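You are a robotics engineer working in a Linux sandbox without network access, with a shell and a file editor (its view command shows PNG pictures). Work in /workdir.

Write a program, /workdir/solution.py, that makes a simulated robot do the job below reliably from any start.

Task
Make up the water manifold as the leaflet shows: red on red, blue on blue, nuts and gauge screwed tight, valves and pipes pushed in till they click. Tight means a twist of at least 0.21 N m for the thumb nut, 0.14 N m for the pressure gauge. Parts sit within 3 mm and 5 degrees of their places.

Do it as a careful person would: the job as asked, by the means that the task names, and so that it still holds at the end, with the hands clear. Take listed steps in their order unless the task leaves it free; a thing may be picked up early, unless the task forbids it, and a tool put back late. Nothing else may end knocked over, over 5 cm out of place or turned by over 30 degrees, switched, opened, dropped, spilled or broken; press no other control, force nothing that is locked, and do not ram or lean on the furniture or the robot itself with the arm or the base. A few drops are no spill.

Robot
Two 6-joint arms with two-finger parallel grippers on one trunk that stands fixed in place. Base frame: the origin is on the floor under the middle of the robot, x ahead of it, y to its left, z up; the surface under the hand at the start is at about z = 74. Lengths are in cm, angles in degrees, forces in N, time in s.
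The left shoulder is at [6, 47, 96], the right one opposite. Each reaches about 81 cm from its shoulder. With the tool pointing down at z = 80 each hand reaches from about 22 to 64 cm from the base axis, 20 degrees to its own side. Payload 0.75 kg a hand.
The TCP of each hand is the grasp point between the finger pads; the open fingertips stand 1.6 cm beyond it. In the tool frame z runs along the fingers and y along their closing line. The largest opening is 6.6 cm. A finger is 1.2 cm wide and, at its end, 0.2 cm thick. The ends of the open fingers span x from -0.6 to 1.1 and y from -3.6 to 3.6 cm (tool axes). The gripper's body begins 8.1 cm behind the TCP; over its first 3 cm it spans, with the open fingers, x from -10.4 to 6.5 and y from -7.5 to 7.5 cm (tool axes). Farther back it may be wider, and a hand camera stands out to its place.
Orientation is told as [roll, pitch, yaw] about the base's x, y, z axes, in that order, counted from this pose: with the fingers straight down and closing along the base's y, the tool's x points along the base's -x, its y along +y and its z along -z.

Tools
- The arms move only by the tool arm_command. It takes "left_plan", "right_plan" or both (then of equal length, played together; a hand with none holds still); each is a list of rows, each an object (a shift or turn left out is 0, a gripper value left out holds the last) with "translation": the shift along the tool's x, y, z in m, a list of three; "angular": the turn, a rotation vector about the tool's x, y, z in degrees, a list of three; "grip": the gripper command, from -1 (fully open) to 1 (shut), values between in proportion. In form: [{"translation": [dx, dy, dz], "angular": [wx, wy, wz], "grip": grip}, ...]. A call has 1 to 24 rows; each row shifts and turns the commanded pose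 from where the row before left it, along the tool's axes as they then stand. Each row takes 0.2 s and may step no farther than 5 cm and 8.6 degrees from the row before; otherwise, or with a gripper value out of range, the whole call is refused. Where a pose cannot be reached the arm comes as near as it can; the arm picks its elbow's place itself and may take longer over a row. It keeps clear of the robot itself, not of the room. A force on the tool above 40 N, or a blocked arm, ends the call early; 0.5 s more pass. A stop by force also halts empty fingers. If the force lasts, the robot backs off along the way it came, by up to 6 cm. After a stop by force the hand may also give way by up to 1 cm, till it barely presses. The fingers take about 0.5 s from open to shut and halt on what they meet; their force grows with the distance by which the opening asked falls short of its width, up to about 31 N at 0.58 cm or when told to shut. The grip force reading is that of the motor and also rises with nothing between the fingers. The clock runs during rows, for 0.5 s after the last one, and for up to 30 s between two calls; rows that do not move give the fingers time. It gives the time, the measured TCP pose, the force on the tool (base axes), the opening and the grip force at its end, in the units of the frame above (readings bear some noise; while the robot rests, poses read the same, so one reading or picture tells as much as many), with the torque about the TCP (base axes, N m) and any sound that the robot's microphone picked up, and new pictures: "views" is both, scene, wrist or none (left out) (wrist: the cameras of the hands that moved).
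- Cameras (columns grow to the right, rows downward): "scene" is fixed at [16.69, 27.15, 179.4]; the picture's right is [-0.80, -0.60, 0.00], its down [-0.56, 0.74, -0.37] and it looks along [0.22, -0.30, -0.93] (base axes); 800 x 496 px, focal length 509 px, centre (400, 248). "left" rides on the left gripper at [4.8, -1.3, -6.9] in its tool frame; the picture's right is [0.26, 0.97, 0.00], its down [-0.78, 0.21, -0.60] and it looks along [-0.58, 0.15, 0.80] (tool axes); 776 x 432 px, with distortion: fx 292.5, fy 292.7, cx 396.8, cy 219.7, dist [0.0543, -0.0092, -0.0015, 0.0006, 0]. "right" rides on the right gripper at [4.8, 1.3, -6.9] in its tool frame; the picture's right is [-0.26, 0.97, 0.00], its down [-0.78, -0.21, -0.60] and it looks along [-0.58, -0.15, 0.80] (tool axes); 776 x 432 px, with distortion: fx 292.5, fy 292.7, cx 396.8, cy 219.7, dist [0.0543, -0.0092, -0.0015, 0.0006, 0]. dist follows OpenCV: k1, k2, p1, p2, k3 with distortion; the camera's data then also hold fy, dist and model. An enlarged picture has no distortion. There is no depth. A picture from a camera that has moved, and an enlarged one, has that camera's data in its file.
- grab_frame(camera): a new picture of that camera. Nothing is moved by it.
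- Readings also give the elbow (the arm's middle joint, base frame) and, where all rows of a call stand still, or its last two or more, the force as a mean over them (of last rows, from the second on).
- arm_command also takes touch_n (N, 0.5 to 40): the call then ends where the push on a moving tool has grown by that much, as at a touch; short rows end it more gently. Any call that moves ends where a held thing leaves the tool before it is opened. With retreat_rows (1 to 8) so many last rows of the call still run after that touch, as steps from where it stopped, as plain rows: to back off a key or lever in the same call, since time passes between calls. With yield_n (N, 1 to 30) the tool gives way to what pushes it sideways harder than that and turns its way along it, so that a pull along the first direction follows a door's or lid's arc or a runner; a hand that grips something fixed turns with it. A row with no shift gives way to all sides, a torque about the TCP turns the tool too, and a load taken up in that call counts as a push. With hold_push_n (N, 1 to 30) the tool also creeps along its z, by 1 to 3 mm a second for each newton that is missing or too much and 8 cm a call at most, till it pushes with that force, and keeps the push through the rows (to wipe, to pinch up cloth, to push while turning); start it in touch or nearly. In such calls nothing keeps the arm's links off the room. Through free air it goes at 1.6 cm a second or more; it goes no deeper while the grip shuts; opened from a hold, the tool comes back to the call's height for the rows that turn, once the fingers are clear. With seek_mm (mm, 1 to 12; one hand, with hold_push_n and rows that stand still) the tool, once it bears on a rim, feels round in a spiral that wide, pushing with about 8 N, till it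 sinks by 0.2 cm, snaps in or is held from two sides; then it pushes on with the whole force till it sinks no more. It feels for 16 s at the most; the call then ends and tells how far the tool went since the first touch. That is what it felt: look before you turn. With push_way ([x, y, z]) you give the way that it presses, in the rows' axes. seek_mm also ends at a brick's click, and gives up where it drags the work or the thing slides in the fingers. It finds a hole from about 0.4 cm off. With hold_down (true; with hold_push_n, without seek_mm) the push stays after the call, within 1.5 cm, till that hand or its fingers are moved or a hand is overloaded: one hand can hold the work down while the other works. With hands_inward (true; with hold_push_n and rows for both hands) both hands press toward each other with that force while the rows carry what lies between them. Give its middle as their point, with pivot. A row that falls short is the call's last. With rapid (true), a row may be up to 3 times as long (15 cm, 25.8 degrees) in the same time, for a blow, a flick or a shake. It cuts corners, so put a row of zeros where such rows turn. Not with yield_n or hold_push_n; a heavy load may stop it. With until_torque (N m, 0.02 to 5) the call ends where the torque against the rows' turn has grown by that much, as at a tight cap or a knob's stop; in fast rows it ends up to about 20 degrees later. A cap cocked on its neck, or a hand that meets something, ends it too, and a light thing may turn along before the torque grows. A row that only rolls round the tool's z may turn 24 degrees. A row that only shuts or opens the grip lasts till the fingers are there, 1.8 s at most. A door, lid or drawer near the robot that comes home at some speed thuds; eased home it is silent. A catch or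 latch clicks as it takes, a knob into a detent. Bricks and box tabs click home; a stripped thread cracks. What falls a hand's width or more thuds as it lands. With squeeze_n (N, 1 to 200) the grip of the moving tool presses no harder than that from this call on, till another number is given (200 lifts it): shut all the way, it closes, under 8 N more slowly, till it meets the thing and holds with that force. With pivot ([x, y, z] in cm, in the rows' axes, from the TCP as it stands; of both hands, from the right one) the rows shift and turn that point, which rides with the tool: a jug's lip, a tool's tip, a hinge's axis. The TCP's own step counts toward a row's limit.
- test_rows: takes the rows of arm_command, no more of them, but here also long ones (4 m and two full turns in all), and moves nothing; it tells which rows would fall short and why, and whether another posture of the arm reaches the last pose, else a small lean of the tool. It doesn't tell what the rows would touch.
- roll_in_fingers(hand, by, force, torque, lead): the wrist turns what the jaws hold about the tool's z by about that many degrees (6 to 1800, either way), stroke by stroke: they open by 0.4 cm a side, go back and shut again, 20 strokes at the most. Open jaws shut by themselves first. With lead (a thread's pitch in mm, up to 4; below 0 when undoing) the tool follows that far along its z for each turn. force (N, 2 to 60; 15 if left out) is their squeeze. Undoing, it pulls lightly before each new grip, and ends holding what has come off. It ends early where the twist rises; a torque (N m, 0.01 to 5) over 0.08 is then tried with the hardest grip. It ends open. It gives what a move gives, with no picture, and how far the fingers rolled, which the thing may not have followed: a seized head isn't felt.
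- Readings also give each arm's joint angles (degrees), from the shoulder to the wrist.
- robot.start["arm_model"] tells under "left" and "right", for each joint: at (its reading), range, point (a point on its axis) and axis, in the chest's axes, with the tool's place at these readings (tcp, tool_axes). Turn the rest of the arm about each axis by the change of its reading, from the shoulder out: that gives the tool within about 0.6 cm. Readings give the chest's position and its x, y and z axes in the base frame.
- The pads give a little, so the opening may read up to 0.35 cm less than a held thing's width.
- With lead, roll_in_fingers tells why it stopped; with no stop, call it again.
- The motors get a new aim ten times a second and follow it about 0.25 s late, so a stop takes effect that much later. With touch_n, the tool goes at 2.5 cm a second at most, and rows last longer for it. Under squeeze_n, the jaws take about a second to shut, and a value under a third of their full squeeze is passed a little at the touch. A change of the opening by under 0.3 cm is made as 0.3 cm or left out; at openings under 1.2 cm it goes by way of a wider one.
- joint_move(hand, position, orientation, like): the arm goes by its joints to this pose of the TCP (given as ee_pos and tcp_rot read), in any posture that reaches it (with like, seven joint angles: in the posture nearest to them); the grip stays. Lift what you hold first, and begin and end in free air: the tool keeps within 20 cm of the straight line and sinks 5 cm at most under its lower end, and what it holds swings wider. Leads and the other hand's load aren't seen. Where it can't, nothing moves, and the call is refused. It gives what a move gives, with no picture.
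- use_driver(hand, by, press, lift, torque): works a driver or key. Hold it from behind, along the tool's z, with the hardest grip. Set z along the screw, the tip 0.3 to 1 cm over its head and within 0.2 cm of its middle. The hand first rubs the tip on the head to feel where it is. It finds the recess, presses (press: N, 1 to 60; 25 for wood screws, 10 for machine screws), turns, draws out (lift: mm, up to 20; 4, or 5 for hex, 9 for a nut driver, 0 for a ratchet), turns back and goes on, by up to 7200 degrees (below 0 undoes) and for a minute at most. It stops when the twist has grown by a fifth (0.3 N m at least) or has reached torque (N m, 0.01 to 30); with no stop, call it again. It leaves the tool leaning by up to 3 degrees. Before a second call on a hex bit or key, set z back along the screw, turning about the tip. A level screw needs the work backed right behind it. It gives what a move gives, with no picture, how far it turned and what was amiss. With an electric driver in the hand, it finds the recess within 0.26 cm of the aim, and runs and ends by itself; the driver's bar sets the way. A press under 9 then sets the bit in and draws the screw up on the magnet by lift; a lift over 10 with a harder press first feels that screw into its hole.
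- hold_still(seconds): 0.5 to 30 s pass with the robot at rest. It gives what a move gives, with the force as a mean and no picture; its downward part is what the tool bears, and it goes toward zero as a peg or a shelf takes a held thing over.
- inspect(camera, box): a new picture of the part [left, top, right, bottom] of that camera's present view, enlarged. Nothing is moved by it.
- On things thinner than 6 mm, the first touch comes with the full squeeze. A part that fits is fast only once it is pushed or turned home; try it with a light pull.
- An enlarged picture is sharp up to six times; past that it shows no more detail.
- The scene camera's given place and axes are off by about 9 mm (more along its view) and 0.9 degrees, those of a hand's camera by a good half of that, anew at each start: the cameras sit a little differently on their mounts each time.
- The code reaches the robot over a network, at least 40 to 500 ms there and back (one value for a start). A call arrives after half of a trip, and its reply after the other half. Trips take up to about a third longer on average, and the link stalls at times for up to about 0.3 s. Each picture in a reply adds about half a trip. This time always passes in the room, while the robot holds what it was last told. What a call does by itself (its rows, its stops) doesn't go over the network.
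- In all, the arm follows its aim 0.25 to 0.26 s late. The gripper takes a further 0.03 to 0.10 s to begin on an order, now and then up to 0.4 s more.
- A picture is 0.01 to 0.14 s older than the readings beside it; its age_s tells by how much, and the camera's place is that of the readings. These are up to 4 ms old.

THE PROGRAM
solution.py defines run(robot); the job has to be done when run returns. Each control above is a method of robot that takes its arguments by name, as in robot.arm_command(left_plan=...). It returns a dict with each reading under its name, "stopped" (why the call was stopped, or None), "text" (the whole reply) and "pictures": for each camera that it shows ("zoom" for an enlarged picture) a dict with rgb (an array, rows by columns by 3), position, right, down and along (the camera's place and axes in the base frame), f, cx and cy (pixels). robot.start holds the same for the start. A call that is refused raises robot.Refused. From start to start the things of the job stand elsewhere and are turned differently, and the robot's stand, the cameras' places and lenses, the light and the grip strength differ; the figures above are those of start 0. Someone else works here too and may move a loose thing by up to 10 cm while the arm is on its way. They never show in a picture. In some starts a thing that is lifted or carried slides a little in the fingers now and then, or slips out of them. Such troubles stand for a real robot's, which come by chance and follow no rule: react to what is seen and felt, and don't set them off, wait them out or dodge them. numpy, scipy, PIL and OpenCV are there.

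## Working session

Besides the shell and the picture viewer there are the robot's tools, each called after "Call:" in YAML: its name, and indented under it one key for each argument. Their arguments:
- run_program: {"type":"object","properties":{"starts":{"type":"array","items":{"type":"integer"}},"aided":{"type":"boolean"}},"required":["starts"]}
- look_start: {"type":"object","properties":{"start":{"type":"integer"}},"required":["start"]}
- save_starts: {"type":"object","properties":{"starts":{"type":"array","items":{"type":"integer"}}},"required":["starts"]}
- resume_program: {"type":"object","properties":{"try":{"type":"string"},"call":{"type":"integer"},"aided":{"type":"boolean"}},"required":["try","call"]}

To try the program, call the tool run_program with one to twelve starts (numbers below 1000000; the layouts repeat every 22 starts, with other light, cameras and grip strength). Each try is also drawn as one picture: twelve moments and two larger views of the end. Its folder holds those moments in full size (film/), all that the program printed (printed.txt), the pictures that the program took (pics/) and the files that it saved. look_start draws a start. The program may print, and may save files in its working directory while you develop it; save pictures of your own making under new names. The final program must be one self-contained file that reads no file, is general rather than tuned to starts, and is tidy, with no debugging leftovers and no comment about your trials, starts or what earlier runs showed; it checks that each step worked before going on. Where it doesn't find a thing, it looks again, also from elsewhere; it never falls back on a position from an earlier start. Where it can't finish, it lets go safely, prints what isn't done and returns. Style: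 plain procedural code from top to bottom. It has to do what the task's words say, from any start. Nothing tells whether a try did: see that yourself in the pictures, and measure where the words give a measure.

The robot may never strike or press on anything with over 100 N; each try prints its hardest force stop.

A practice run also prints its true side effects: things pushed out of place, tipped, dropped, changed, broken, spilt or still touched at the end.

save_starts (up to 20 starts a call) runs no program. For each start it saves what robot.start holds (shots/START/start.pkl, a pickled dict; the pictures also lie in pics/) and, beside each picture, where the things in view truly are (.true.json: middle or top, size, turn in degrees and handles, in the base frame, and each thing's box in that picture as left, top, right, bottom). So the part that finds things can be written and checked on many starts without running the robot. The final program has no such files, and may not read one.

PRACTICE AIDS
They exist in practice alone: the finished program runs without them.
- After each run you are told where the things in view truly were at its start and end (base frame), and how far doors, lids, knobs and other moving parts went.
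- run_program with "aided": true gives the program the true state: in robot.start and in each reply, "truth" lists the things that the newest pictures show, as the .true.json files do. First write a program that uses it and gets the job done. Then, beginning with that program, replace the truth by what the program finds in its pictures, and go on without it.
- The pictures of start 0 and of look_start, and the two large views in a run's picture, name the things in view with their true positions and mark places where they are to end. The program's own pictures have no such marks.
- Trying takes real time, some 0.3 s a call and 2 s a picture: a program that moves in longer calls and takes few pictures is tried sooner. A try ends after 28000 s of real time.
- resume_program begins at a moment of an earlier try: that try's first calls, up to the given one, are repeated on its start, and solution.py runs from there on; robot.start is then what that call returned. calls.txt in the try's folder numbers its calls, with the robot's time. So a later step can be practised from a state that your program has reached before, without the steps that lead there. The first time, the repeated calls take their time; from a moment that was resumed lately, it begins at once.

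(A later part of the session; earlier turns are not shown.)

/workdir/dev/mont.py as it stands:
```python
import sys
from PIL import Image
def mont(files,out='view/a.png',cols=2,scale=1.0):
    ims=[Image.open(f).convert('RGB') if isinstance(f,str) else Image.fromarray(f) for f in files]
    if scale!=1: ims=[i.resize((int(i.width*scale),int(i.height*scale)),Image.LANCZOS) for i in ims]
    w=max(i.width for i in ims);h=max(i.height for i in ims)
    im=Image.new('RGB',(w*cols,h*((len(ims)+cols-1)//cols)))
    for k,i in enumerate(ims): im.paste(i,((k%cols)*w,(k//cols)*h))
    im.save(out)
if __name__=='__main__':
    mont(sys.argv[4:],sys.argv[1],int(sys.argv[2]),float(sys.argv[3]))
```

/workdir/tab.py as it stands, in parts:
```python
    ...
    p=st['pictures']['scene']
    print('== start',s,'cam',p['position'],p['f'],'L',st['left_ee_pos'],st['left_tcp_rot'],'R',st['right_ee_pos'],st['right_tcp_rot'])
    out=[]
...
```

View /workdir/view/a.png

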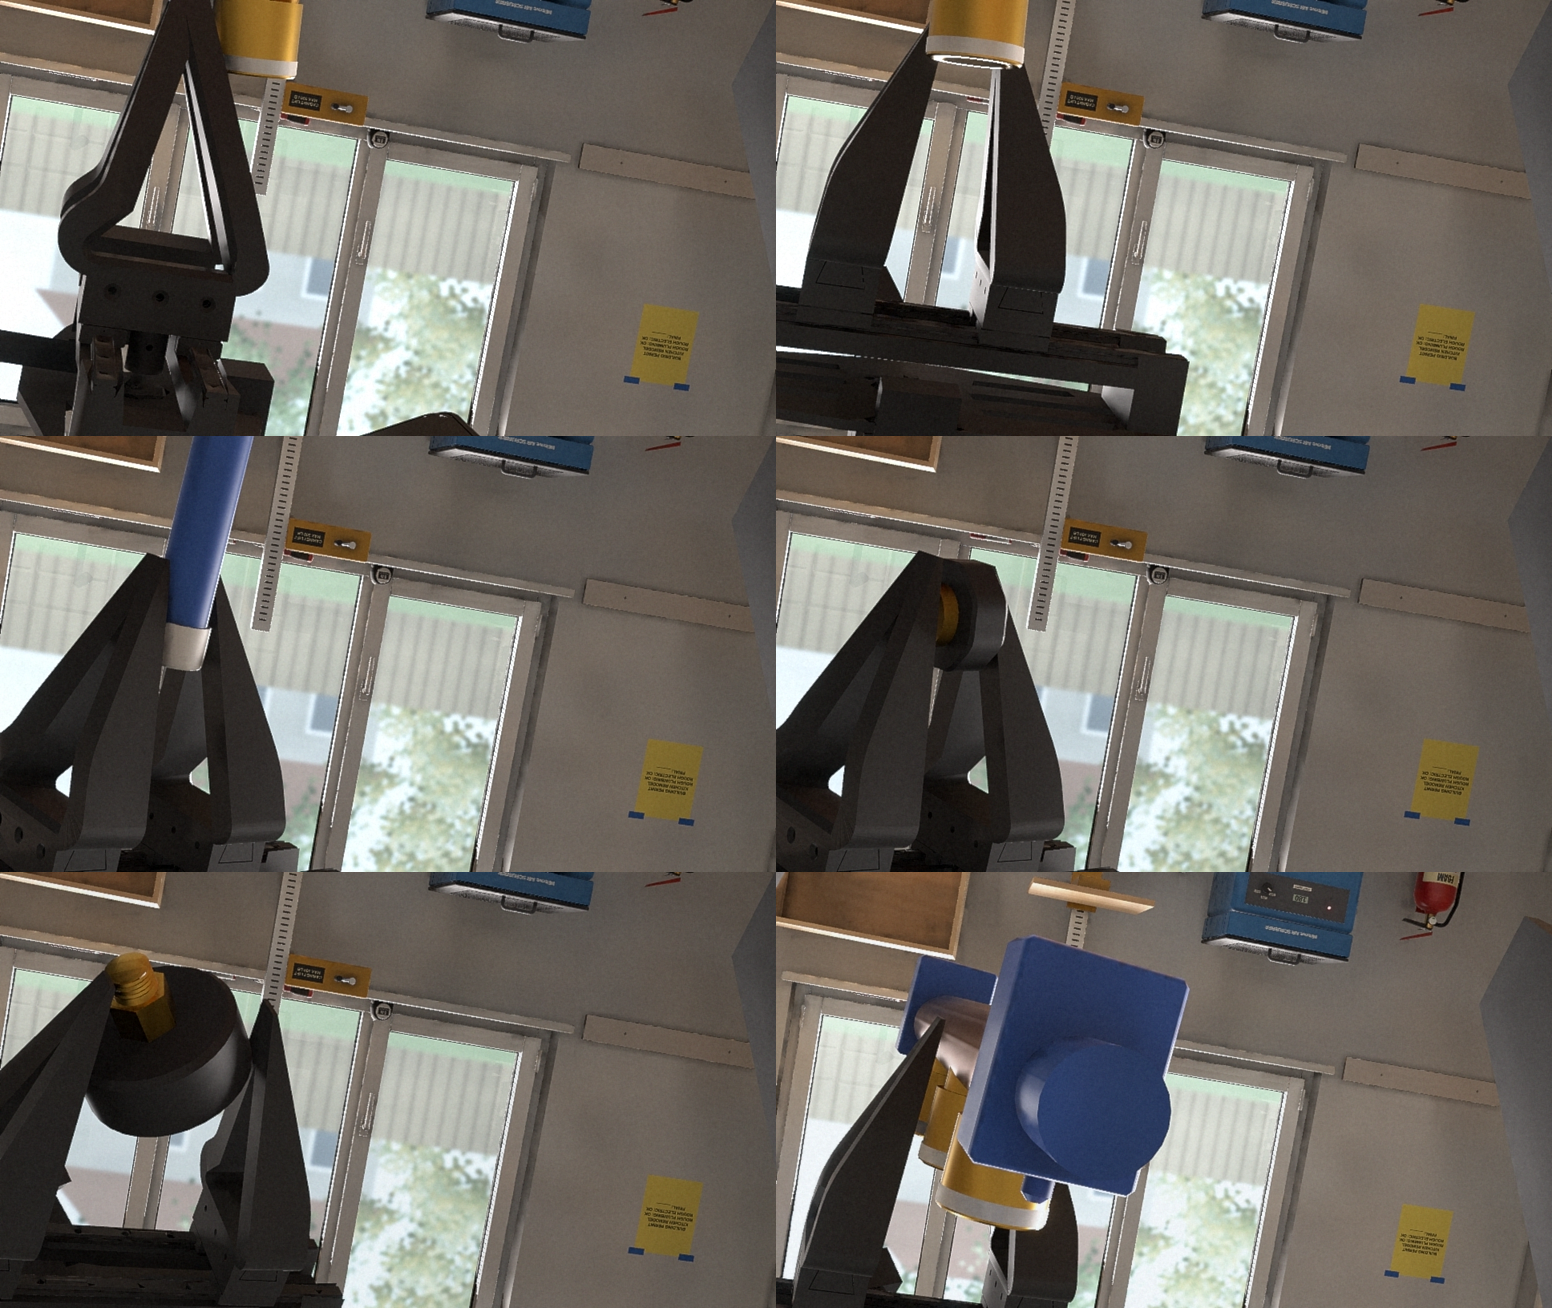

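```bash
cd /workdir/runs/007*/pics; python3 /workdir/dev/mont.py /workdir/view/a.png 2 1 004_left.png 007_left.png 104_left.png 106_zoom.png 025_right.png 082_right.png
```

```text
(no output)
```

View /workdir/view/a.png

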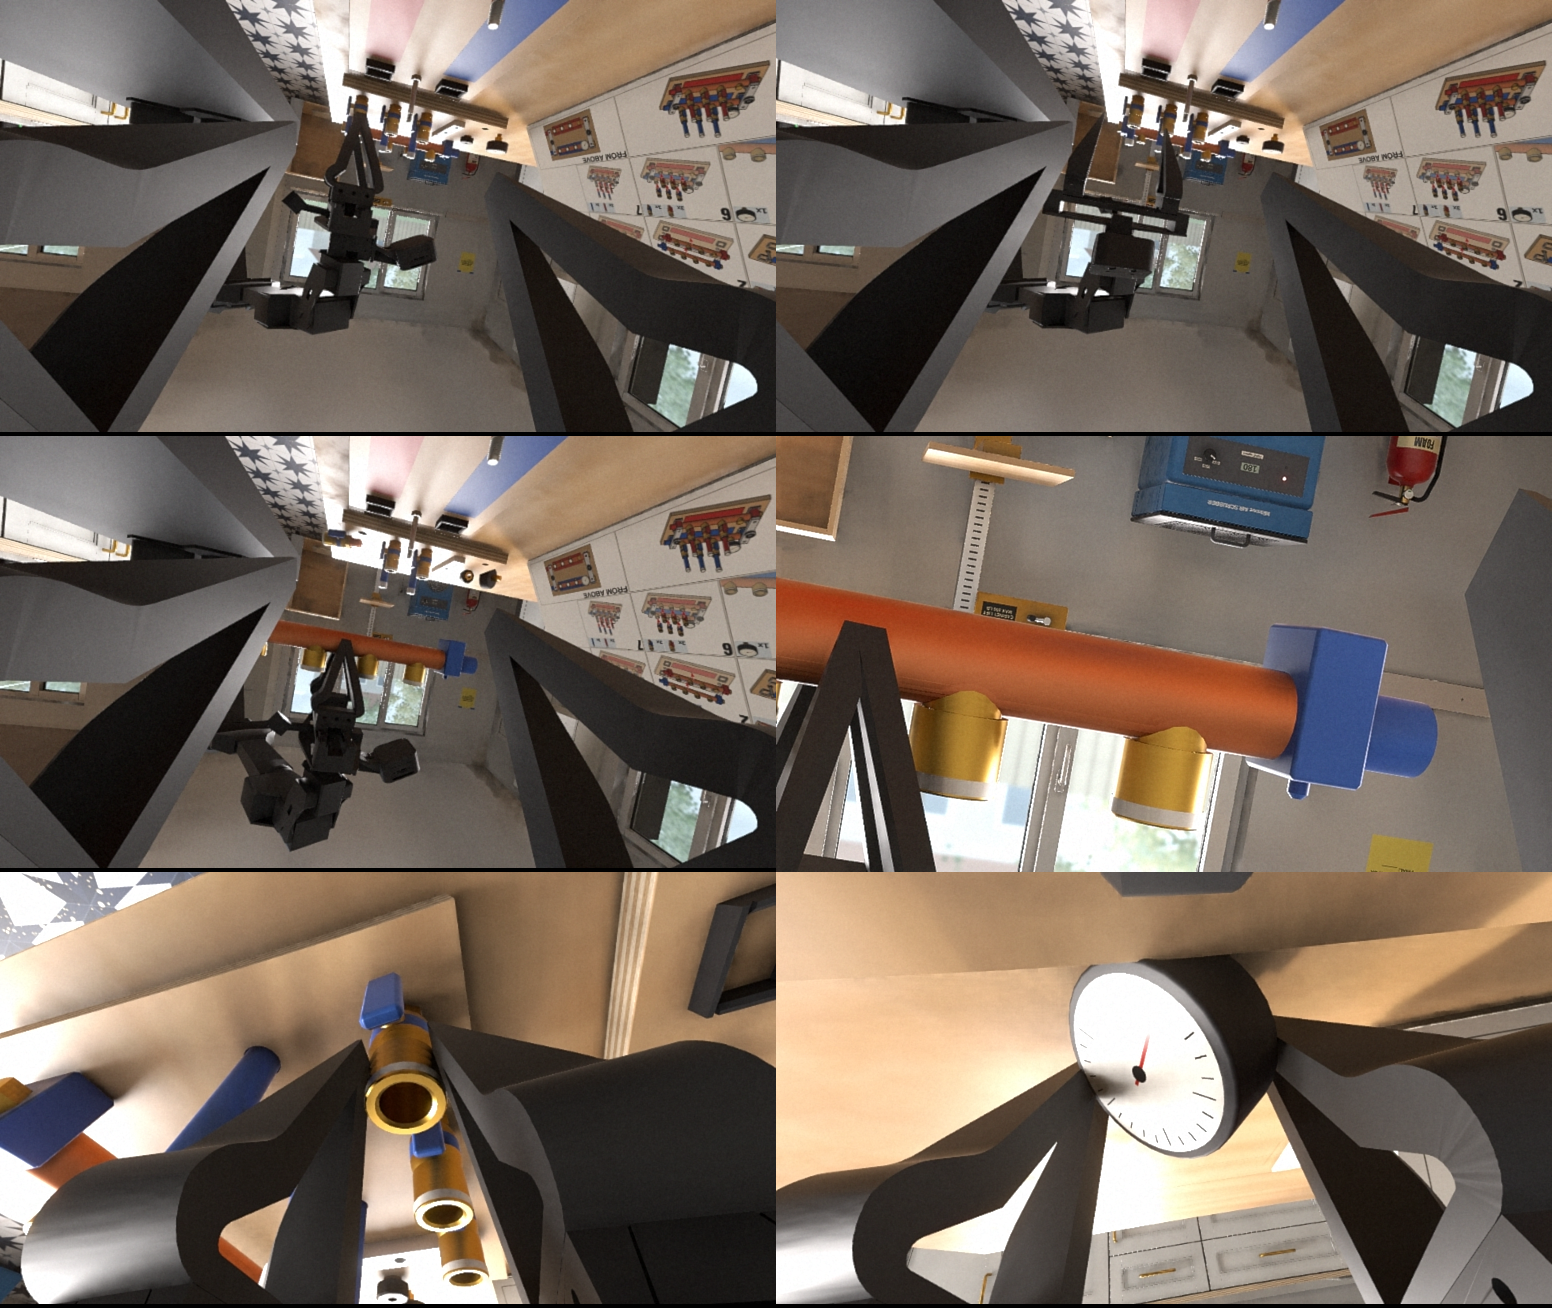

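```bash
cd /workdir
mkdir -p src; cat > src/a_geom.py <<'EOF'
"""Assembles the water manifold of the leaflet with two arms.

Every part has a small solid model. The models are fitted to the edges in the pictures: in the scene camera to
find the parts, in the hand cameras to find where the hand and the part in it truly are. Lengths are in cm.
"""
from types import SimpleNamespace as Record

import cv2
import numpy as np
from scipy.spatial import ConvexHull
from scipy.spatial.transform import Rotation

# ---------------------------------------------------------------- poses

X, Y, Z = np.eye(3)


def unit(v):
    return np.asarray(v, float) / np.linalg.norm(v, axis=-1, keepdims=True)


def turn(vector):
    """Rotation matrix of a rotation vector in degrees."""
    return cv2.Rodrigues(np.radians(np.asarray(vector, float)))[0]


def turn_vector(rotation):
    return Rotation.from_matrix(rotation).as_rotvec(degrees=True)


def pose(position=(0, 0, 0), rotation=np.eye(3)):
    matrix = np.eye(4)
    matrix[:3, :3], matrix[:3, 3] = rotation, position
    return matrix


def flat_pose(x, y, z, yaw=0.0):
    return pose((x, y, z), turn(Z * yaw))


def inverse(matrix):
    return pose(-matrix[:3, :3].T @ matrix[:3, 3], matrix[:3, :3].T)


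def apply(matrix, points):
    return np.asarray(points) @ matrix[:3, :3].T + matrix[:3, 3]


def shifted(matrix, shift):
    return pose(matrix[:3, 3] + shift, matrix[:3, :3])


def twist_pose(twist):
    return pose(twist[:3], turn(twist[3:]))


def pose_twist(matrix):
    return np.r_[matrix[:3, 3], turn_vector(matrix[:3, :3])]


def yaw_of(matrix):
    return np.degrees(np.arctan2(matrix[1, 0], matrix[0, 0]))


def wrap(angle, period=360.0):
    return (angle + period / 2) % period - period / 2


def angle_between(a, b):
    return np.degrees(np.arccos(np.clip(unit(a) @ unit(b), -1, 1)))


def gap(a, b):
    """Distance and angle between two poses."""
    return np.linalg.norm(a[:3, 3] - b[:3, 3]), np.linalg.norm(turn_vector(a[:3, :3].T @ b[:3, :3]))


EOF
cat > src/c_rays.py <<'EOF'
# ---------------------------------------------------------------- solid models

WOOD, RED, BLUE, BRASS, COPPER, WHITE, BLACK, STEEL, HOLE, BORE, HAND, SILVER, ANY = range(13)
ALONG_X, ALONG_Y = turn(Y * 90), turn(X * -90)


def lathe(profile, at=(0, 0, 0), axes=np.eye(3)):
    """A solid of revolution from rows (radius, height, material of the surface up to the next row)."""
    return 'lathe', pose(at, axes), profile


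def prism(outline, bottom, top, material, at=(0, 0, 0), axes=np.eye(3)):
    return 'prism', pose(at, axes), (np.array(outline, float), bottom, top, material)


def box(x, y, z, material):
    return prism([(x[0], y[0]), (x[1], y[0]), (x[1], y[1]), (x[0], y[1])], *z, material)


def polygon(sides, radius, phase=0.0):
    angles = np.radians(phase + np.arange(sides) * 360 / sides)
    return radius * np.c_[np.cos(angles), np.sin(angles)]


def hull(corners, material):
    return 'hull', np.eye(4), (np.array(corners, float), material)


def steps(length, spacing=0.12):
    count = max(2, int(round(length / spacing)))
    return (np.arange(count) + 0.5) / count


def make_shape(solids):
    """Turns solids into surfaces for casting rays and into points along their sharp edges."""
    bands, planes, materials, edges, corners = [], [], [], [np.zeros((0, 6))], []
    for kind, frame, data in solids:
        if kind == 'lathe':
            for (r0, z0, material), (r1, z1, _) in zip(data, data[1:]):
                bands.append([*frame[:3, 3], *frame[:3, 2], r0, z0, r1, z1 + 1e-4 * (z0 == z1), material])
            for radius, height, _ in data:
                corners += list(apply(frame, np.c_[polygon(4, radius * 1.42), [height] * 4]))
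                if radius > 0:
                    angles = 2 * np.pi * steps(2 * np.pi * radius)
                    ring = np.c_[np.cos(angles), np.sin(angles), 0 * angles]
                    edges.append(np.c_[apply(frame, radius * ring + Z * height), np.cross(Z, ring) @ frame[:3, :3].T])
            continue
        if kind == 'prism':
            outline, bottom, top, material = data
            low, high = (apply(frame, np.c_[outline, [z] * len(outline)]) for z in (bottom, top))
            for starts, ends in ((low, np.roll(low, 1, 0)), (high, np.roll(high, 1, 0)), (low, high)):
                for a, b in zip(starts, ends):
                    along = steps(np.linalg.norm(b - a))[:, None]
                    edges.append(np.c_[a + along * (b - a), np.tile(unit(b - a), (len(along), 1))])
            data = np.r_[low, high], material
        planes.append(np.unique(ConvexHull(data[0]).equations.round(5), axis=0))
        materials.append(data[1])
        corners += list(data[0])
    most = max([len(p) for p in planes], default=1)
    planes = np.array([np.resize(p, (most, 4)) for p in planes]).reshape(-1, most, 4)
    return Record(bands=np.array(bands).reshape(-1, 11), planes=planes, materials=np.array(materials, int),
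                  edges=np.concatenate(edges), low=np.min(corners, 0), high=np.max(corners, 0))


def hit_shape(shape, eye, rays):
    """Distance to the first surface along each unit ray, in the shape's frame, and that surface's material."""
    distances = []
    if len(shape.bands):
        offset, axis = eye - shape.bands[:, :3], shape.bands[:, 3:6]
        r0, z0, r1, z1 = shape.bands[:, 6:10].T
        slope, height, climb = (r1 - r0) / (z1 - z0), (offset * axis).sum(1), rays @ axis.T
        radius = r0 + slope * (height - z0)
        a = 1 - climb ** 2 * (1 + slope ** 2)
        b = rays @ offset.T - climb * (height + slope * radius)
        root = np.sqrt(b * b - a * ((offset ** 2).sum(1) - height ** 2 - radius ** 2))
        both = np.stack([(-b - root) / a, (root - b) / a])
        level = height + both * climb
        distances.append(np.where((both > 0) & ((level - z0) * (level - z1) <= 0), both, np.inf).min(0))
    if len(shape.planes):
        closing = np.einsum('kmi,ni->mnk', shape.planes[..., :3], rays, optimize=True)
        crossing = -(shape.planes[..., :3] @ eye + shape.planes[..., 3]).T[:, None] / closing
        enter = np.where(closing < 0, crossing, -np.inf).max(0)
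        leave = np.where(closing >= 0, crossing, np.inf).min(0)
        distances.append(np.where((enter < leave) & (enter > 0), enter, np.inf))
    distances = np.concatenate(distances, 1)
    first = distances.argmin(1)
    return distances[np.arange(len(rays)), first], np.r_[shape.bands[:, 10].astype(int), shape.materials][first]


def cast(things, eye, rays):
    """Distance, material and index of the first thing along each unit ray from the eye."""
    distance, material, owner = np.full(len(rays), np.inf), np.full(len(rays), ANY), np.full(len(rays), -1)
    with np.errstate(divide='ignore', invalid='ignore'):
        for index, thing in enumerate(things):
            local_eye, local = apply(inverse(thing.pose), eye), rays @ thing.pose[:3, :3]
            a, b = (thing.shape.low - local_eye) / local, (thing.shape.high - local_eye) / local
            enter, leave = np.minimum(a, b).max(1), np.maximum(a, b).min(1)
            near = np.flatnonzero((enter <= leave) & (leave > 0) & (enter < distance))
            if len(near):
                found, surface = hit_shape(thing.shape, local_eye, local[near])
                nearer = found < distance[near]
                near = near[nearer]
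                distance[near], material[near], owner[near] = found[nearer], surface[nearer], index
    return distance, material, owner


def outline_points(thing, eye):
    """Points and tangents along a thing's sharp edges and along the silhouettes of its cylinders."""
    local_eye, rows = apply(inverse(thing.pose), eye), [thing.shape.edges]
    for band in thing.shape.bands:
        centre, axis, (r0, z0, r1, z1) = band[:3], band[3:6], band[6:10]
        across = local_eye - centre - axis * ((local_eye - centre) @ axis)
        away = np.linalg.norm(across)
        if r0 == r1 and away > r0 * 1.05:
            along = (z0 + steps(abs(z1 - z0)) * (z1 - z0))[:, None] * axis + centre
            for side in (-1, 1):
                out = (across * r0 + side * np.sqrt(away ** 2 - r0 ** 2) * np.cross(axis, across)) / away ** 2
                rows.append(np.c_[along + r0 * out, np.tile(axis, (len(along), 1))])
    rows = np.concatenate(rows)
    return apply(thing.pose, rows[:, :3]), rows[:, 3:] @ thing.pose[:3, :3].T


EOF
cat > src/e_fit.py <<'EOF'
# ---------------------------------------------------------------- fitting models to pictures

# For each material: its usual colour, and how much its lightness and its two hues vary (on a log scale).
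LOOKS = {WOOD: ((185, 145, 100), (0.25, 0.04, 0.05)), RED: ((180, 45, 45), (0.3, 0.2, 0.1)),
         BLUE: ((45, 80, 165), (0.3, 0.12, 0.12)), BRASS: ((165, 115, 35), (0.5, 0.1, 0.2)),
         COPPER: ((180, 90, 45), (0.4, 0.12, 0.12)), WHITE: ((230, 225, 215), (0.2, 0.04, 0.04)),
         BLACK: ((45, 44, 44), (0.25, 0.05, 0.05)), STEEL: ((160, 155, 150), (0.4, 0.05, 0.05)),
         HOLE: ((45, 32, 20), (0.3, 0.1, 0.1)), BORE: ((65, 38, 10), (0.35, 0.15, 0.2)),
         HAND: ((50, 50, 50), (0.3, 0.05, 0.05)), SILVER: ((200, 190, 175), (0.35, 0.06, 0.08)),
         ANY: ((185, 145, 100), (0.5, 0.2, 0.2))}


def colour_features(rgb):
    """Lightness and two hues on a log scale, so that an edge looks alike in any light."""
    mix = np.array([[1 / 3, 1 / 3, 1 / 3], [1, -1, 0], [0, 1, -1]], np.float32)
    return np.log(np.asarray(rgb, np.float32) + 25) @ mix.T


COLOUR = colour_features([LOOKS[m][0] for m in sorted(LOOKS)])
SPREAD = np.array([LOOKS[m][1] for m in sorted(LOOKS)])


def make_view(picture):
    """A pinhole view of a picture that the robot sent."""
    rgb, f, cx, cy = picture['rgb'], picture['f'], picture['cx'], picture['cy']
    valid = np.ones(rgb.shape[:2], np.uint8)
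    if picture.get('dist') is not None:
        real = np.array([[f, 0, cx - 0.5], [0, picture.get('fy', f), cy - 0.5], [0, 0, 1]])
        ideal = np.array([[f, 0, cx - 0.5], [0, f, cy - 0.5], [0, 0, 1]])
        maps = cv2.initUndistortRectifyMap(real, np.array(picture['dist']), None, ideal, rgb.shape[1::-1], cv2.CV_32FC1)
        rgb = cv2.remap(rgb, *maps, cv2.INTER_LINEAR, borderMode=cv2.BORDER_REPLICATE)
        valid = cv2.remap(valid, *maps, cv2.INTER_NEAREST)
    axes = Rotation.from_matrix(np.c_[picture['right'], picture['down'], picture['along']]).as_matrix()
    return Record(rgb=rgb, features=colour_features(rgb), f=f, centre=np.array([cx - 0.5, cy - 0.5]),
                  pose=pose(picture['position'], axes), valid=valid)


def project(view, points):
    local = apply(inverse(view.pose), points)
    return view.centre + view.f * local[..., :2] / np.maximum(local[..., 2:], 1e-3)


def pixel_rays(view, pixels):
    return unit(np.c_[(pixels - view.centre) / view.f, np.ones(len(pixels))]) @ view.pose[:3, :3].T


def in_view(view, pixels, margin=3):
    size = np.array(view.valid.shape[::-1])
    inside = ((pixels >= margin) & (pixels < size - margin)).all(-1)
    cell = np.clip(pixels, 0, size - 1).astype(int)
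    return inside & (view.valid[cell[..., 1], cell[..., 0]] > 0)


def look_up(image, pixels):
    grid = np.ascontiguousarray(pixels, np.float32)
    return cv2.remap(image, grid, None, cv2.INTER_LINEAR, borderMode=cv2.BORDER_REPLICATE)


def visible_edges(view, group, others, most=1500, spacing=2.5):
    """Where the group's models say that one material meets another in the view, and how that edge should look."""
    eye, things = view.pose[:3, 3], list(group) + list(others)
    outlines = [outline_points(thing, eye) for thing in group]
    points, tangents = (np.concatenate(rows) for rows in zip(*outlines))
    owner = np.repeat(np.arange(len(group)), [len(rows[0]) for rows in outlines])
    pixels = project(view, points)
    along = project(view, points + 0.12 * tangents) - pixels
    length = np.linalg.norm(along, axis=1) + 1e-9
    normals = np.c_[along[:, 1], -along[:, 0]] / length[:, None]
    share = np.minimum(length / spacing, 1) * in_view(view, pixels) * ((points - eye) @ view.pose[:3, 2] > 2)
    share *= min(1, 4 * most / max(share.sum(), 1))
    keep = np.flatnonzero(np.diff(np.floor(np.cumsum(share)), prepend=0) > 0)

    def beside(offset):
        both = np.r_[pixels[keep] + offset * normals[keep], pixels[keep] - offset * normals[keep]]
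        return [values.reshape(2, -1) for values in cast(things, eye, pixel_rays(view, both))]

    distance, sides, hit = beside(0.25)
    away = np.linalg.norm(points[keep] - eye, axis=1)
    good = (sides[0] != sides[1]) & (sides != HAND).all(0) & (hit == owner[keep]).any(0)
    good &= np.abs(distance.min(0) - away) < 0.15 + np.sqrt(away / view.f)
    keep, sides = keep[good], sides[:, good]
    good = (beside(1.8)[1] == sides).all(0)
    keep, sides = keep[good], sides[:, good]
    step = COLOUR[sides[0]] - COLOUR[sides[1]]
    weights = step / (SPREAD[sides[0]] ** 2 + SPREAD[sides[1]] ** 2 + np.array([0.1, 0.05, 0.05]) ** 2)
    contrast = (weights * step).sum(1)
    good = contrast > 1.5
    keep, weights = keep[good], weights[good] / contrast[good, None]
    return Record(points=points[keep], pixels=pixels[keep], normals=normals[keep], weights=weights.astype(np.float32),
                  owner=owner[keep], index=keep, sides=sides[:, good])


def pixel_motion(view, points, frame):
    """How far each point moves in the picture for a unit of each shift and turn about the frame."""
    local = apply(inverse(view.pose), points)
    by_point = np.zeros((len(points), 2, 3))
    by_point[:, 0, 0] = by_point[:, 1, 1] = 1
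    by_point[:, :, 2] = -local[:, :2] / local[:, 2:]
    by_point = by_point * (view.f / local[:, 2, None, None]) @ view.pose[:3, :3].T
    turns = [np.radians(np.cross(axis, points - frame[:3, 3])) for axis in frame[:3, :3].T]
    return np.concatenate([by_point @ frame[:3, :3], by_point @ np.stack(turns, 2)], 2)


def gradient_images(view, pixels, margin, blur):
    """The smoothed colour gradients around the pixels, scaled so that a full step reads 1, and their corner."""
    low = np.maximum(pixels.min(0) - margin, 0).astype(int)
    high = (pixels.max(0) + margin + 2).astype(int)
    smooth = cv2.GaussianBlur(view.features[low[1]:high[1], low[0]:high[0]], (0, 0), blur)
    scale = 2.5 * np.hypot(blur, 0.9) / 2
    return [cv2.Sobel(smooth, cv2.CV_32F, *order, ksize=1, scale=scale) for order in ((1, 0), (0, 1))], low


def edge_strength(gradients, corner, pixels, normals, weights):
    """How much the picture looks like the expected edge at pixels (edges by trials by 2)."""
    across = sum(look_up(image, pixels - corner) * normals[:, axis, None, None].astype(np.float32)
                 for axis, image in enumerate(gradients))
    return np.einsum('ntc,nc->nt', across, weights)


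def search(view, edges, frame, sigma):
    """The move within the given spread that lays the edges best on the picture, by narrowing random trials."""
    chosen = np.linspace(0, len(edges.points) - 1, min(260, len(edges.points))).astype(int)
    pixels, normals, weights = edges.pixels[chosen], edges.normals[chosen], edges.weights[chosen]
    motion = pixel_motion(view, edges.points[chosen], frame) * sigma
    random = np.random.default_rng(0)
    reach = np.sqrt(np.median((motion ** 2).sum((1, 2))))
    trials, blur = random.normal(size=(2500, 6)), reach / 3.5
    trials[0] = 0
    while True:
        blur = max(blur, 1.0)
        gradients, corner = gradient_images(view, pixels, 3 * reach + 8, blur)
        moved = pixels[:, None] + np.einsum('nij,tj->nti', motion, trials, optimize=True)
        strength = edge_strength(gradients, corner, moved, normals, weights)
        score = np.clip(strength, -0.15, 0.6).mean(0) - 0.004 * (trials ** 2).sum(1)
        best = trials[np.argsort(-score)[:25]]
        if blur <= 1.0:
            return best[0] * sigma
        blur /= 1.45
        spread = np.linalg.inv(np.einsum('nij,nik->jk', motion, motion) / len(motion) / (0.7 * blur) ** 2 + 5 * np.eye(6))
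        trials = np.r_[best, np.repeat(best, 24, 0) + random.multivariate_normal(np.zeros(6), spread, 600)]


def edge_offsets(view, edges, reach):
    """For each edge point, the offsets along its normal at which the picture has such an edge, and their strengths."""
    offsets = np.arange(-reach - 0.5, reach + 0.6, 0.5)
    gradients, corner = gradient_images(view, edges.pixels, reach + 6, 0.8)
    line = edges.pixels[:, None] + offsets[None, :, None] * edges.normals[:, None]
    strength = edge_strength(gradients, corner, line, edges.normals, edges.weights)
    before, middle, after = strength[:, :-2], strength[:, 1:-1], strength[:, 2:]
    peak = (middle >= before) & (middle > after) & (middle > 0.2)
    fine = 0.25 * (before - after) / np.minimum(before - 2 * middle + after, -1e-6)
    return offsets[1:-1] + np.where(peak, fine, 0), np.where(peak, np.minimum(middle, 0.8), 0)


def align(view, group, others, frame, sigma, wide=True):
    """Moves the group as one rigid body so that its edges fit the view.

    sigma is the uncertainty of its shifts and turns about the frame. The result tells the move, the share of the
    edge points that were found (in all, and for each thing), their number, and the uncertainty that is left.
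    """
    sigma = np.maximum(np.asarray(sigma, float), 1e-4)
    twist, starts = np.zeros(6), [thing.pose for thing in group]
    result = Record(move=np.eye(4), share=0.0, count=0, shares=np.zeros(len(group)), counts=np.zeros(len(group)),
                    covariance=np.diag(sigma ** 2))

    def edges_now():
        move = frame @ twist_pose(twist) @ inverse(frame)
        moved = [Record(shape=thing.shape, pose=move @ start) for thing, start in zip(group, starts)]
        return visible_edges(view, moved, others)

    edges = edges_now()
    if wide and len(edges.points) >= 12:
        twist = search(view, edges, frame, sigma)
        edges = edges_now()
    for widths in ((3.0, 2.0, 1.5, 1.0), (1.5, 1.0, 0.8, 0.8)):
        if len(edges.points) < 12:
            return result
        offsets, strengths = edge_offsets(view, edges, 2.5 * widths[0])
        slope = np.einsum('ni,nij->nj', edges.normals, pixel_motion(view, edges.points, shifted(frame, frame[:3, :3] @ twist[:3])))
        change = np.zeros(6)
        for width in np.repeat(widths, 2):
            fit = strengths * np.exp(-0.5 * ((offsets - (slope @ change)[:, None]) / width) ** 2)
            fit /= fit.sum(1, keepdims=True) + 0.08
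            weight = fit.sum(1) / (2 * width) ** 2
            normal = slope.T @ (slope * weight[:, None]) + np.diag(sigma ** -2)
            change = np.linalg.solve(normal, slope.T @ ((fit * offsets).sum(1) / (2 * width) ** 2) - twist / sigma ** 2)
        twist = twist + change
        found = ((np.abs(offsets - (slope @ change)[:, None]) < 1.3) & (strengths > 0)).any(1)
        counts = np.bincount(edges.owner, minlength=len(group))
        result = Record(move=frame @ twist_pose(twist) @ inverse(frame), share=found.mean(), count=len(found), counts=counts,
                        shares=np.bincount(edges.owner, found, len(group)) / np.maximum(counts, 1),
                        covariance=np.linalg.inv(normal))
        if widths[0] == 3.0:
            edges = edges_now()
    return result


EOF
cat > dev/pshapes.py <<'EOF'
# parametric shapes for measuring
P = dict(bt=1.5, sx=10., sy0=3., sy1=7., px=13., py=5., pox=1.7, poy=2.1, pw=0.35, ph=1.0, str_=0.4, sth=8.7, hexr=0.75, hexh=0.4,
  bx=1.2, by=1.6, bh=4.4, pegr=0.3, pegh=0.6, tr=1.25, tz=2.9, inr=1.1, inx=16., plr=1.1, plx=15., p0=-8.4, p1=-2.8, p2=2.8, p3=8.4, pr=1.2, ptop=6.0, pb0=5.5, pb1=5.9, pbr=1.25, pin=0.8, pch=0.15,
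  gr=0.95, gtop=5.6, gin=0.55, cr=1.1, ctop=5.2,
  vsp=0.75, vs1=2.0, vhr=1.35, vh1=2.9, vr=1.2, vr0=3.4, vr1=4.2, vb0=7.1, vb1=7.5, vbr=1.25, hy0=2.1, hy1=2.5, hx=0.6, hz0=2.9, hz1=6.0, hs=3.8,
  qr=0.75, qc=0.9, qz=9.0, nr=1.6, nz=0.5, nh=0.4, nb=0.9, br=0.45, bpr=0.4,
  gar=2.3, gaz0=2.4, gaz1=4.4, gaf=2.05, gsr=0.5, gsz=1.2, ghr=0.8, thr=0.85)
def socket(r, z0, b0, b1, br, top, rin, ch, at):
    return lathe([(r, z0, BRASS), (r, b0, SILVER), (br, b0, SILVER), (br, b1, SILVER), (r, b1, BRASS), (r, top, BRASS), (rin + ch, top, BRASS), (rin, top - ch, BORE), (rin, top - 1.9, BORE), (0, top - 1.9, BORE)], at)
def solids(kind, col=RED, P=P):
    p = Record(**P)
    if kind == 'board':
        s = [box((-16.5, 16.5), (-10, 10), (0, p.bt), WOOD), box((-p.sx, p.sx), (-p.sy1, -p.sy0), (p.bt, p.bt + .02), RED), box((-p.sx, p.sx), (p.sy0, p.sy1), (p.bt, p.bt + .02), BLUE)]
        for x in (-p.px, p.px):
            s += [lathe([(p.str_, p.bt, ANY), (p.str_, p.sth - 1.5, STEEL), (p.str_, p.sth - .12, STEEL), (p.str_ - .12, p.sth, STEEL), (0, p.sth, STEEL)], (x, 0, 0)), prism(polygon(6, p.hexr), p.bt, p.bt + p.hexh, STEEL, (x, 0, 0))]
            for y in (-p.py, p.py):
                z = (p.bt, p.bt + p.ph)
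                s += [box((x - p.pox, x + p.pox), (y - p.poy, y - p.poy + p.pw), z, BLACK), box((x - p.pox, x + p.pox), (y + p.poy - p.pw, y + p.poy), z, BLACK),
                      box((x - p.pox, x - p.pox + p.pw), (y - p.poy, y + p.poy), z, BLACK), box((x + p.pox - p.pw, x + p.pox), (y - p.poy, y + p.poy), z, BLACK)]
        return s
    if kind == 'header':
        s = [lathe([(p.tr, -p.px + p.bx, COPPER), (p.tr, p.px - p.bx, COPPER)], (0, 0, p.tz), ALONG_X), lathe([(p.inr, p.px + p.bx, col), (p.inr, p.inx, col), (0, p.inx, col)], (0, 0, p.tz), ALONG_X),
             prism(polygon(6, p.plr, P.get('plph', 0)), -p.plx, -p.px - p.bx, BRASS, (0, 0, p.tz), ALONG_X)]
        for x in (-p.px, p.px):
            s += [box((x - p.bx, x + p.bx), (-p.by, p.by), (0, p.bh), col), lathe([(p.pegr, p.bh, col), (p.pegr, p.bh + p.pegh, col), (0, p.bh + p.pegh, col)], (x, 0, 0))]
        for x in (p.p1, p.p2, p.p3): s.append(socket(p.pr, p.tz + .6, p.pb0, p.pb1, p.pbr, p.ptop, p.pin, p.pch, (x, 0, 0)))
        if col == BLUE: s.append(lathe([(p.gr, p.tz + .6, BRASS), (p.gr, p.gtop, BRASS), (p.gin + p.pch, p.gtop, BRASS), (p.gin, p.gtop - p.pch, BORE), (p.gin, p.gtop - 1.2, BORE), (0, p.gtop - 1.2, BORE)], (p.p0, 0, 0)))
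        else: s.append(prism(polygon(6, p.cr, P.get('cph', 0)), p.tz + .8, p.ctop, BRASS, (p.p0, 0, 0)))
        return s
    if kind == 'valve':
        return [lathe([(0, 0, COPPER), (p.vsp, 0, COPPER), (p.vsp, p.vs1, COPPER)]), prism(polygon(6, p.vhr, P.get('vph', 0)), p.vs1, p.vh1, BRASS),
                lathe([(p.vr, p.vh1, BRASS), (p.vr, p.vr0, col), (p.vr, p.vr1, BRASS)]), socket(p.vr, p.vr1, p.vb0, p.vb1, p.vbr, 7.6, p.pin, p.pch, (0, 0, 0)),
                box((-p.hx, p.hx), (-p.hy1, -p.hy0), (p.hz0, p.hz1), col), lathe([(0.3, -p.hy0, BRASS), (0.3, -1.1, BRASS)], (0, 0, p.hs), ALONG_Y)]
    if kind == 'pipe':
        return [lathe([(0, 0, col), (p.qr, 0, col), (p.qr, p.qz, WHITE), (p.qc, p.qz, WHITE), (p.qc, 10, WHITE), (0, 10, WHITE)])]
    if kind == 'nut':
        return [lathe([(p.nh, 0, BRASS), (p.nb, 0, BRASS), (p.nb, p.nz, BRASS)]), prism(polygon(8, p.nr, P.get('nph', 0)), p.nz, 1.7, BLACK), lathe([(p.nh, 1.71, HOLE), (0, 1.71, HOLE)])]
    if kind == 'bar':
        return [box((-1.2, 1.2), (-6.8, 6.8), (0, 1.2), STEEL)] + [lathe([(r, 1.21, HOLE), (0, 1.21, HOLE)], (0, y, 0)) for y, r in ((-p.py, p.bpr), (0, p.br), (p.py, p.bpr))]
    if kind == 'gauge':
        return [lathe([(0, 0, BRASS), (p.gsr, 0, BRASS), (p.gsr, p.gsz, BRASS)]), prism(polygon(6, p.ghr), p.gsz, p.gaz0, BRASS), lathe([(0, p.gaz0, BLACK), (p.gar, p.gaz0, BLACK), (p.gar, p.gaz1, BLACK), (p.gaf, p.gaz1, WHITE), (0, p.gaz1, WHITE)])]
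EOF
cat > dev/lib.py <<'EOF'
import sys, pickle, json, glob, time, os
os.chdir('/workdir')
from PIL import Image
def load_src(*names):
    for n in names: exec(compile(open(n).read(), n, 'exec'), globals())
load_src('src/a_geom.py', 'src/c_rays.py', 'src/e_fit.py')
np.set_printoptions(precision=2, suppress=True, linewidth=180)
from mont import mont
def overlay(view, group, others=(), scale=1, crop=None, showall=False):
    im = cv2.resize(view.rgb, None, fx=scale, fy=scale, interpolation=cv2.INTER_CUBIC) if scale != 1 else view.rgb.copy()
    e = visible_edges(view, group, others, most=4000)
    if len(e.points):
        o, s = edge_offsets(view, e, 2)
        ok = ((np.abs(o) < 1.3) & (s > 0)).any(1)
        for u, k in zip(e.pixels, ok):
            c = ((u + .5) * scale - .5)
            cv2.circle(im, (int(c[0] * 16), int(c[1] * 16)), 10 if scale < 2 else 16, (0, 255, 0) if k else (255, 0, 255), -1, cv2.LINE_AA, 4)
    if crop is not None: im = im[crop[1] * scale:crop[3] * scale, crop[0] * scale:crop[2] * scale]
    return im
EOF
cat > /tmp/t.py <<'EOF'
sys_path=__import__('sys').path.insert(0,'/workdir/dev')
import lib; from lib import *
lib.load_src('dev/pshapes.py'); from lib import *
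def world(truth):
    W=[]
    for t in truth:
        n=t['name']; c=t['centre']; col=RED if c[1]>0 else BLUE
        T=flat_pose(c[0],c[1],t['foot_top_z'][0],t['yaw'])
        k={'manifold backboard':'board','hot header':'header','cold header':'header','clamp bar':'bar','shutoff valve':'valve','branch pipe':'pipe','thumb nut':'nut'}[n]
        if k=='header': T=T@pose((-.5,0,0))
        if k=='valve': T=T@pose((0,.6,0))
        W.append(Record(kind=k,col=col,pose=T,shape=make_shape(solids(k,col))))
    return W
if __name__=='__main__':
  L=pickle.load(open('runs/004_start0/log.pkl','rb'))
  W=world(L[0][2]['truth'])
  table=Record(pose=np.eye(4),shape=make_shape([box((26,100),(-80,80),(70,74),WOOD)]))
  trays=[Record(pose=h.pose@pose((0,s*9.5,0)),shape=make_shape([box((-15,15),(-12,12),(-2.4,0),WOOD)])) for h,s in ((W[1],-1),(W[3],1))]
  ims=[]
  for i in (3,4,5):
    v=make_view(L[i][2]['pictures']['zoom'])
    t=time.time()
    r=align(v,W,[table]+trays,pose((42,0,76)),[1.2,1.2,1,.5,.5,.6])
    print(time.time()-t,r.share,r.count,pose_twist(pose((-42,0,-76))@r.move@pose((42,0,76))))
    v.pose=inverse(r.move)@v.pose
    ims.append(overlay(v,W,[table]+trays))
  mont(ims)
EOF
cp /tmp/t.py dev/w0.py; python3 /tmp/t.py
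```

```text
0.47374439239501953 0.3651925820256776 2103 [ 0.11  0.41 -0.72 -0.3  -0.77 -0.09]
0.28809285163879395 0.5562356541698547 1307 [ 0.37  0.11 -1.49  0.47  0.02 -0.55]
0.3420133590698242 0.5147313691507799 1731 [ 0.03  0.39 -0.68 -0.46  0.19 -0.25]
```

View /workdir/view/a.png

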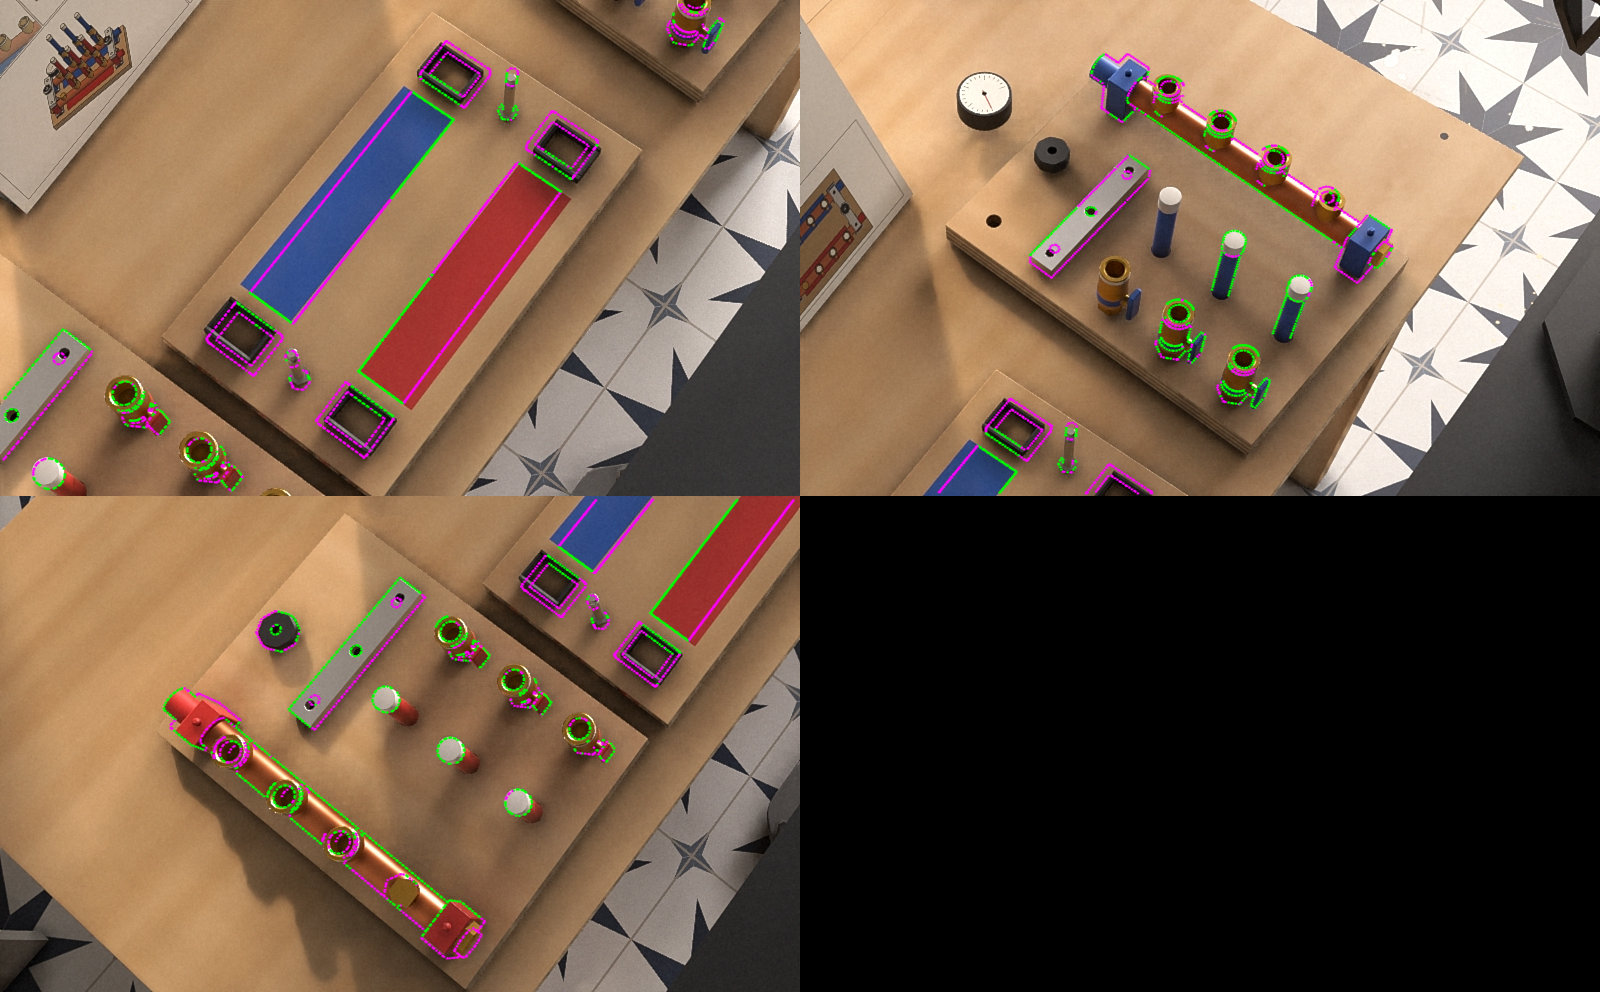

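```bash
cd /workdir; python3 - <<'EOF'
s=open('src/c_rays.py').read()
s=s.replace('''def prism(outline, bottom, top, material, at=(0, 0, 0), axes=np.eye(3)):
    return 'prism', pose(at, axes), (np.array(outline, float), bottom, top, material)


def box(x, y, z, material):
    return prism([(x[0], y[0]), (x[1], y[0]), (x[1], y[1]), (x[0], y[1])], *z, material)
''','''def prism(outline, bottom, top, material, at=(0, 0, 0), axes=np.eye(3), top_outline=None):
    low = np.c_[outline, [bottom] * len(outline)]
    high = np.c_[outline if top_outline is None else top_outline, [top] * len(outline)]
    return 'prism', pose(at, axes), (low, high, material)


def rectangle(x, y):
    return [(x[0], y[0]), (x[1], y[0]), (x[1], y[1]), (x[0], y[1])]


def box(x, y, z, material):
    return prism(rectangle(x, y), *z, material)
''')
s=s.replace('''def hull(corners, material):
    return 'hull', np.eye(4), (np.array(corners, float), material)


''','')
a=s.index("        if kind == 'prism':\n"); b=s.index("    most = max(")
s=s[:a]+'''        low, high = apply(frame, data[0]), apply(frame, data[1])
        for starts, ends in ((low, np.roll(low, 1, 0)), (high, np.roll(high, 1, 0)), (low, high)):
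            for a, b in zip(starts, ends):
                along = steps(np.linalg.norm(b - a))[:, None]
                edges.append(np.c_[a + along * (b - a), np.tile(unit(b - a), (len(along), 1))])
        planes.append(np.unique(ConvexHull(np.r_[low, high]).equations.round(5), axis=0))
        materials.append(data[2])
        corners += [*low, *high]
'''+s[b:]
s=s.replace("int(round(length / spacing))","int(length / spacing + 0.37)")
open('src/c_rays.py','w').write(s)
s=open('dev/pshapes.py').read()
s+='''    if kind == 'finger':
        lv = [(p.fz0, p.fa0, p.fb0, 0, p.fy0), (p.fz1, p.fa1, p.fb1, p.fi1, p.fy1), (p.fz2, p.fa2, p.fb2, p.fi2, p.fy2), (-6.3, -2.7, 3.2, p.fi2, 2.4), (-8.1, -2.2, 2.3, p.fi2, 2.4)]
        sg = 1 if col == RED else -1
        return [prism(rectangle((a[1], a[2]), (sg * a[3], sg * a[4])), a[0], b[0], P.get('fm', HAND), top_outline=rectangle((b[1], b[2]), (sg * b[3], sg * b[4]))) for a, b in zip(lv, lv[1:])]
P.update(fz0=1.6, fa0=-0.5, fb0=0.5, fy0=0.2, fz1=-2.6, fa1=-1.6, fb1=2.0, fi1=0., fy1=1.8, fz2=-4.0, fa2=-2.0, fb2=3.2, fi2=0., fy2=2.3)
P.update(py=5.5, sy0=3.2, sy1=7.8, p0=-9, p1=-3, p2=3, p3=9, bx=1.1, pox=1.55, poy=2.05)
'''
open('dev/pshapes.py','w').write(s)
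EOF
cat > /tmp/t.py <<'EOF'
__import__('sys').path.insert(0,'/workdir/dev')
from w0 import *
R0=np.diag([-1.,1,-1])
def rpy2R(r): return Rotation.from_euler('xyz', r, degrees=True).as_matrix() @ R0
def toolpose(r,h): return pose(r[h+'_ee_pos'],rpy2R(r[h+'_tcp_rot']))
L=pickle.load(open('runs/007_start0/log.pkl','rb'))
P['fm']=BLACK
F=[make_shape(solids('finger',c)) for c in (RED,BLUE)]
ims=[]
for i,h in ((12,'right'),(13,'right'),(15,'right'),(0,'left')):
    r=L[i][2]; v=make_view(r['pictures'][h]); T=toolpose(r,h); w=r[h+'_gripper_width']
    print(w,(inverse(T)@v.pose))
    G=[Record(shape=f,pose=T@pose((0,s*w/2,0))) for f,s in zip(F,(1,-1))]
    ims.append(overlay(v,G))
mont(ims)
EOF
python3 /tmp/t.py
```

```text
4.99 [[-0.26 -0.78 -0.58  4.76]
 [ 0.97 -0.2  -0.15  1.26]
 [ 0.   -0.6   0.8  -6.94]
 [ 0.    0.    0.    1.  ]]
3.29 [[-0.26 -0.78 -0.58  4.76]
 [ 0.97 -0.2  -0.15  1.26]
 [ 0.   -0.6   0.8  -6.94]
 [ 0.    0.    0.    1.  ]]
0.0 [[-0.26 -0.78 -0.58  4.76]
 [ 0.97 -0.2  -0.15  1.26]
 [ 0.   -0.6   0.8  -6.94]
 [ 0.    0.    0.    1.  ]]
6.6 [[ 0.26 -0.77 -0.58  4.74]
 [ 0.97  0.21  0.15 -1.39]
 [-0.   -0.6   0.8  -7.02]
 [ 0.    0.    0.    1.  ]]
```

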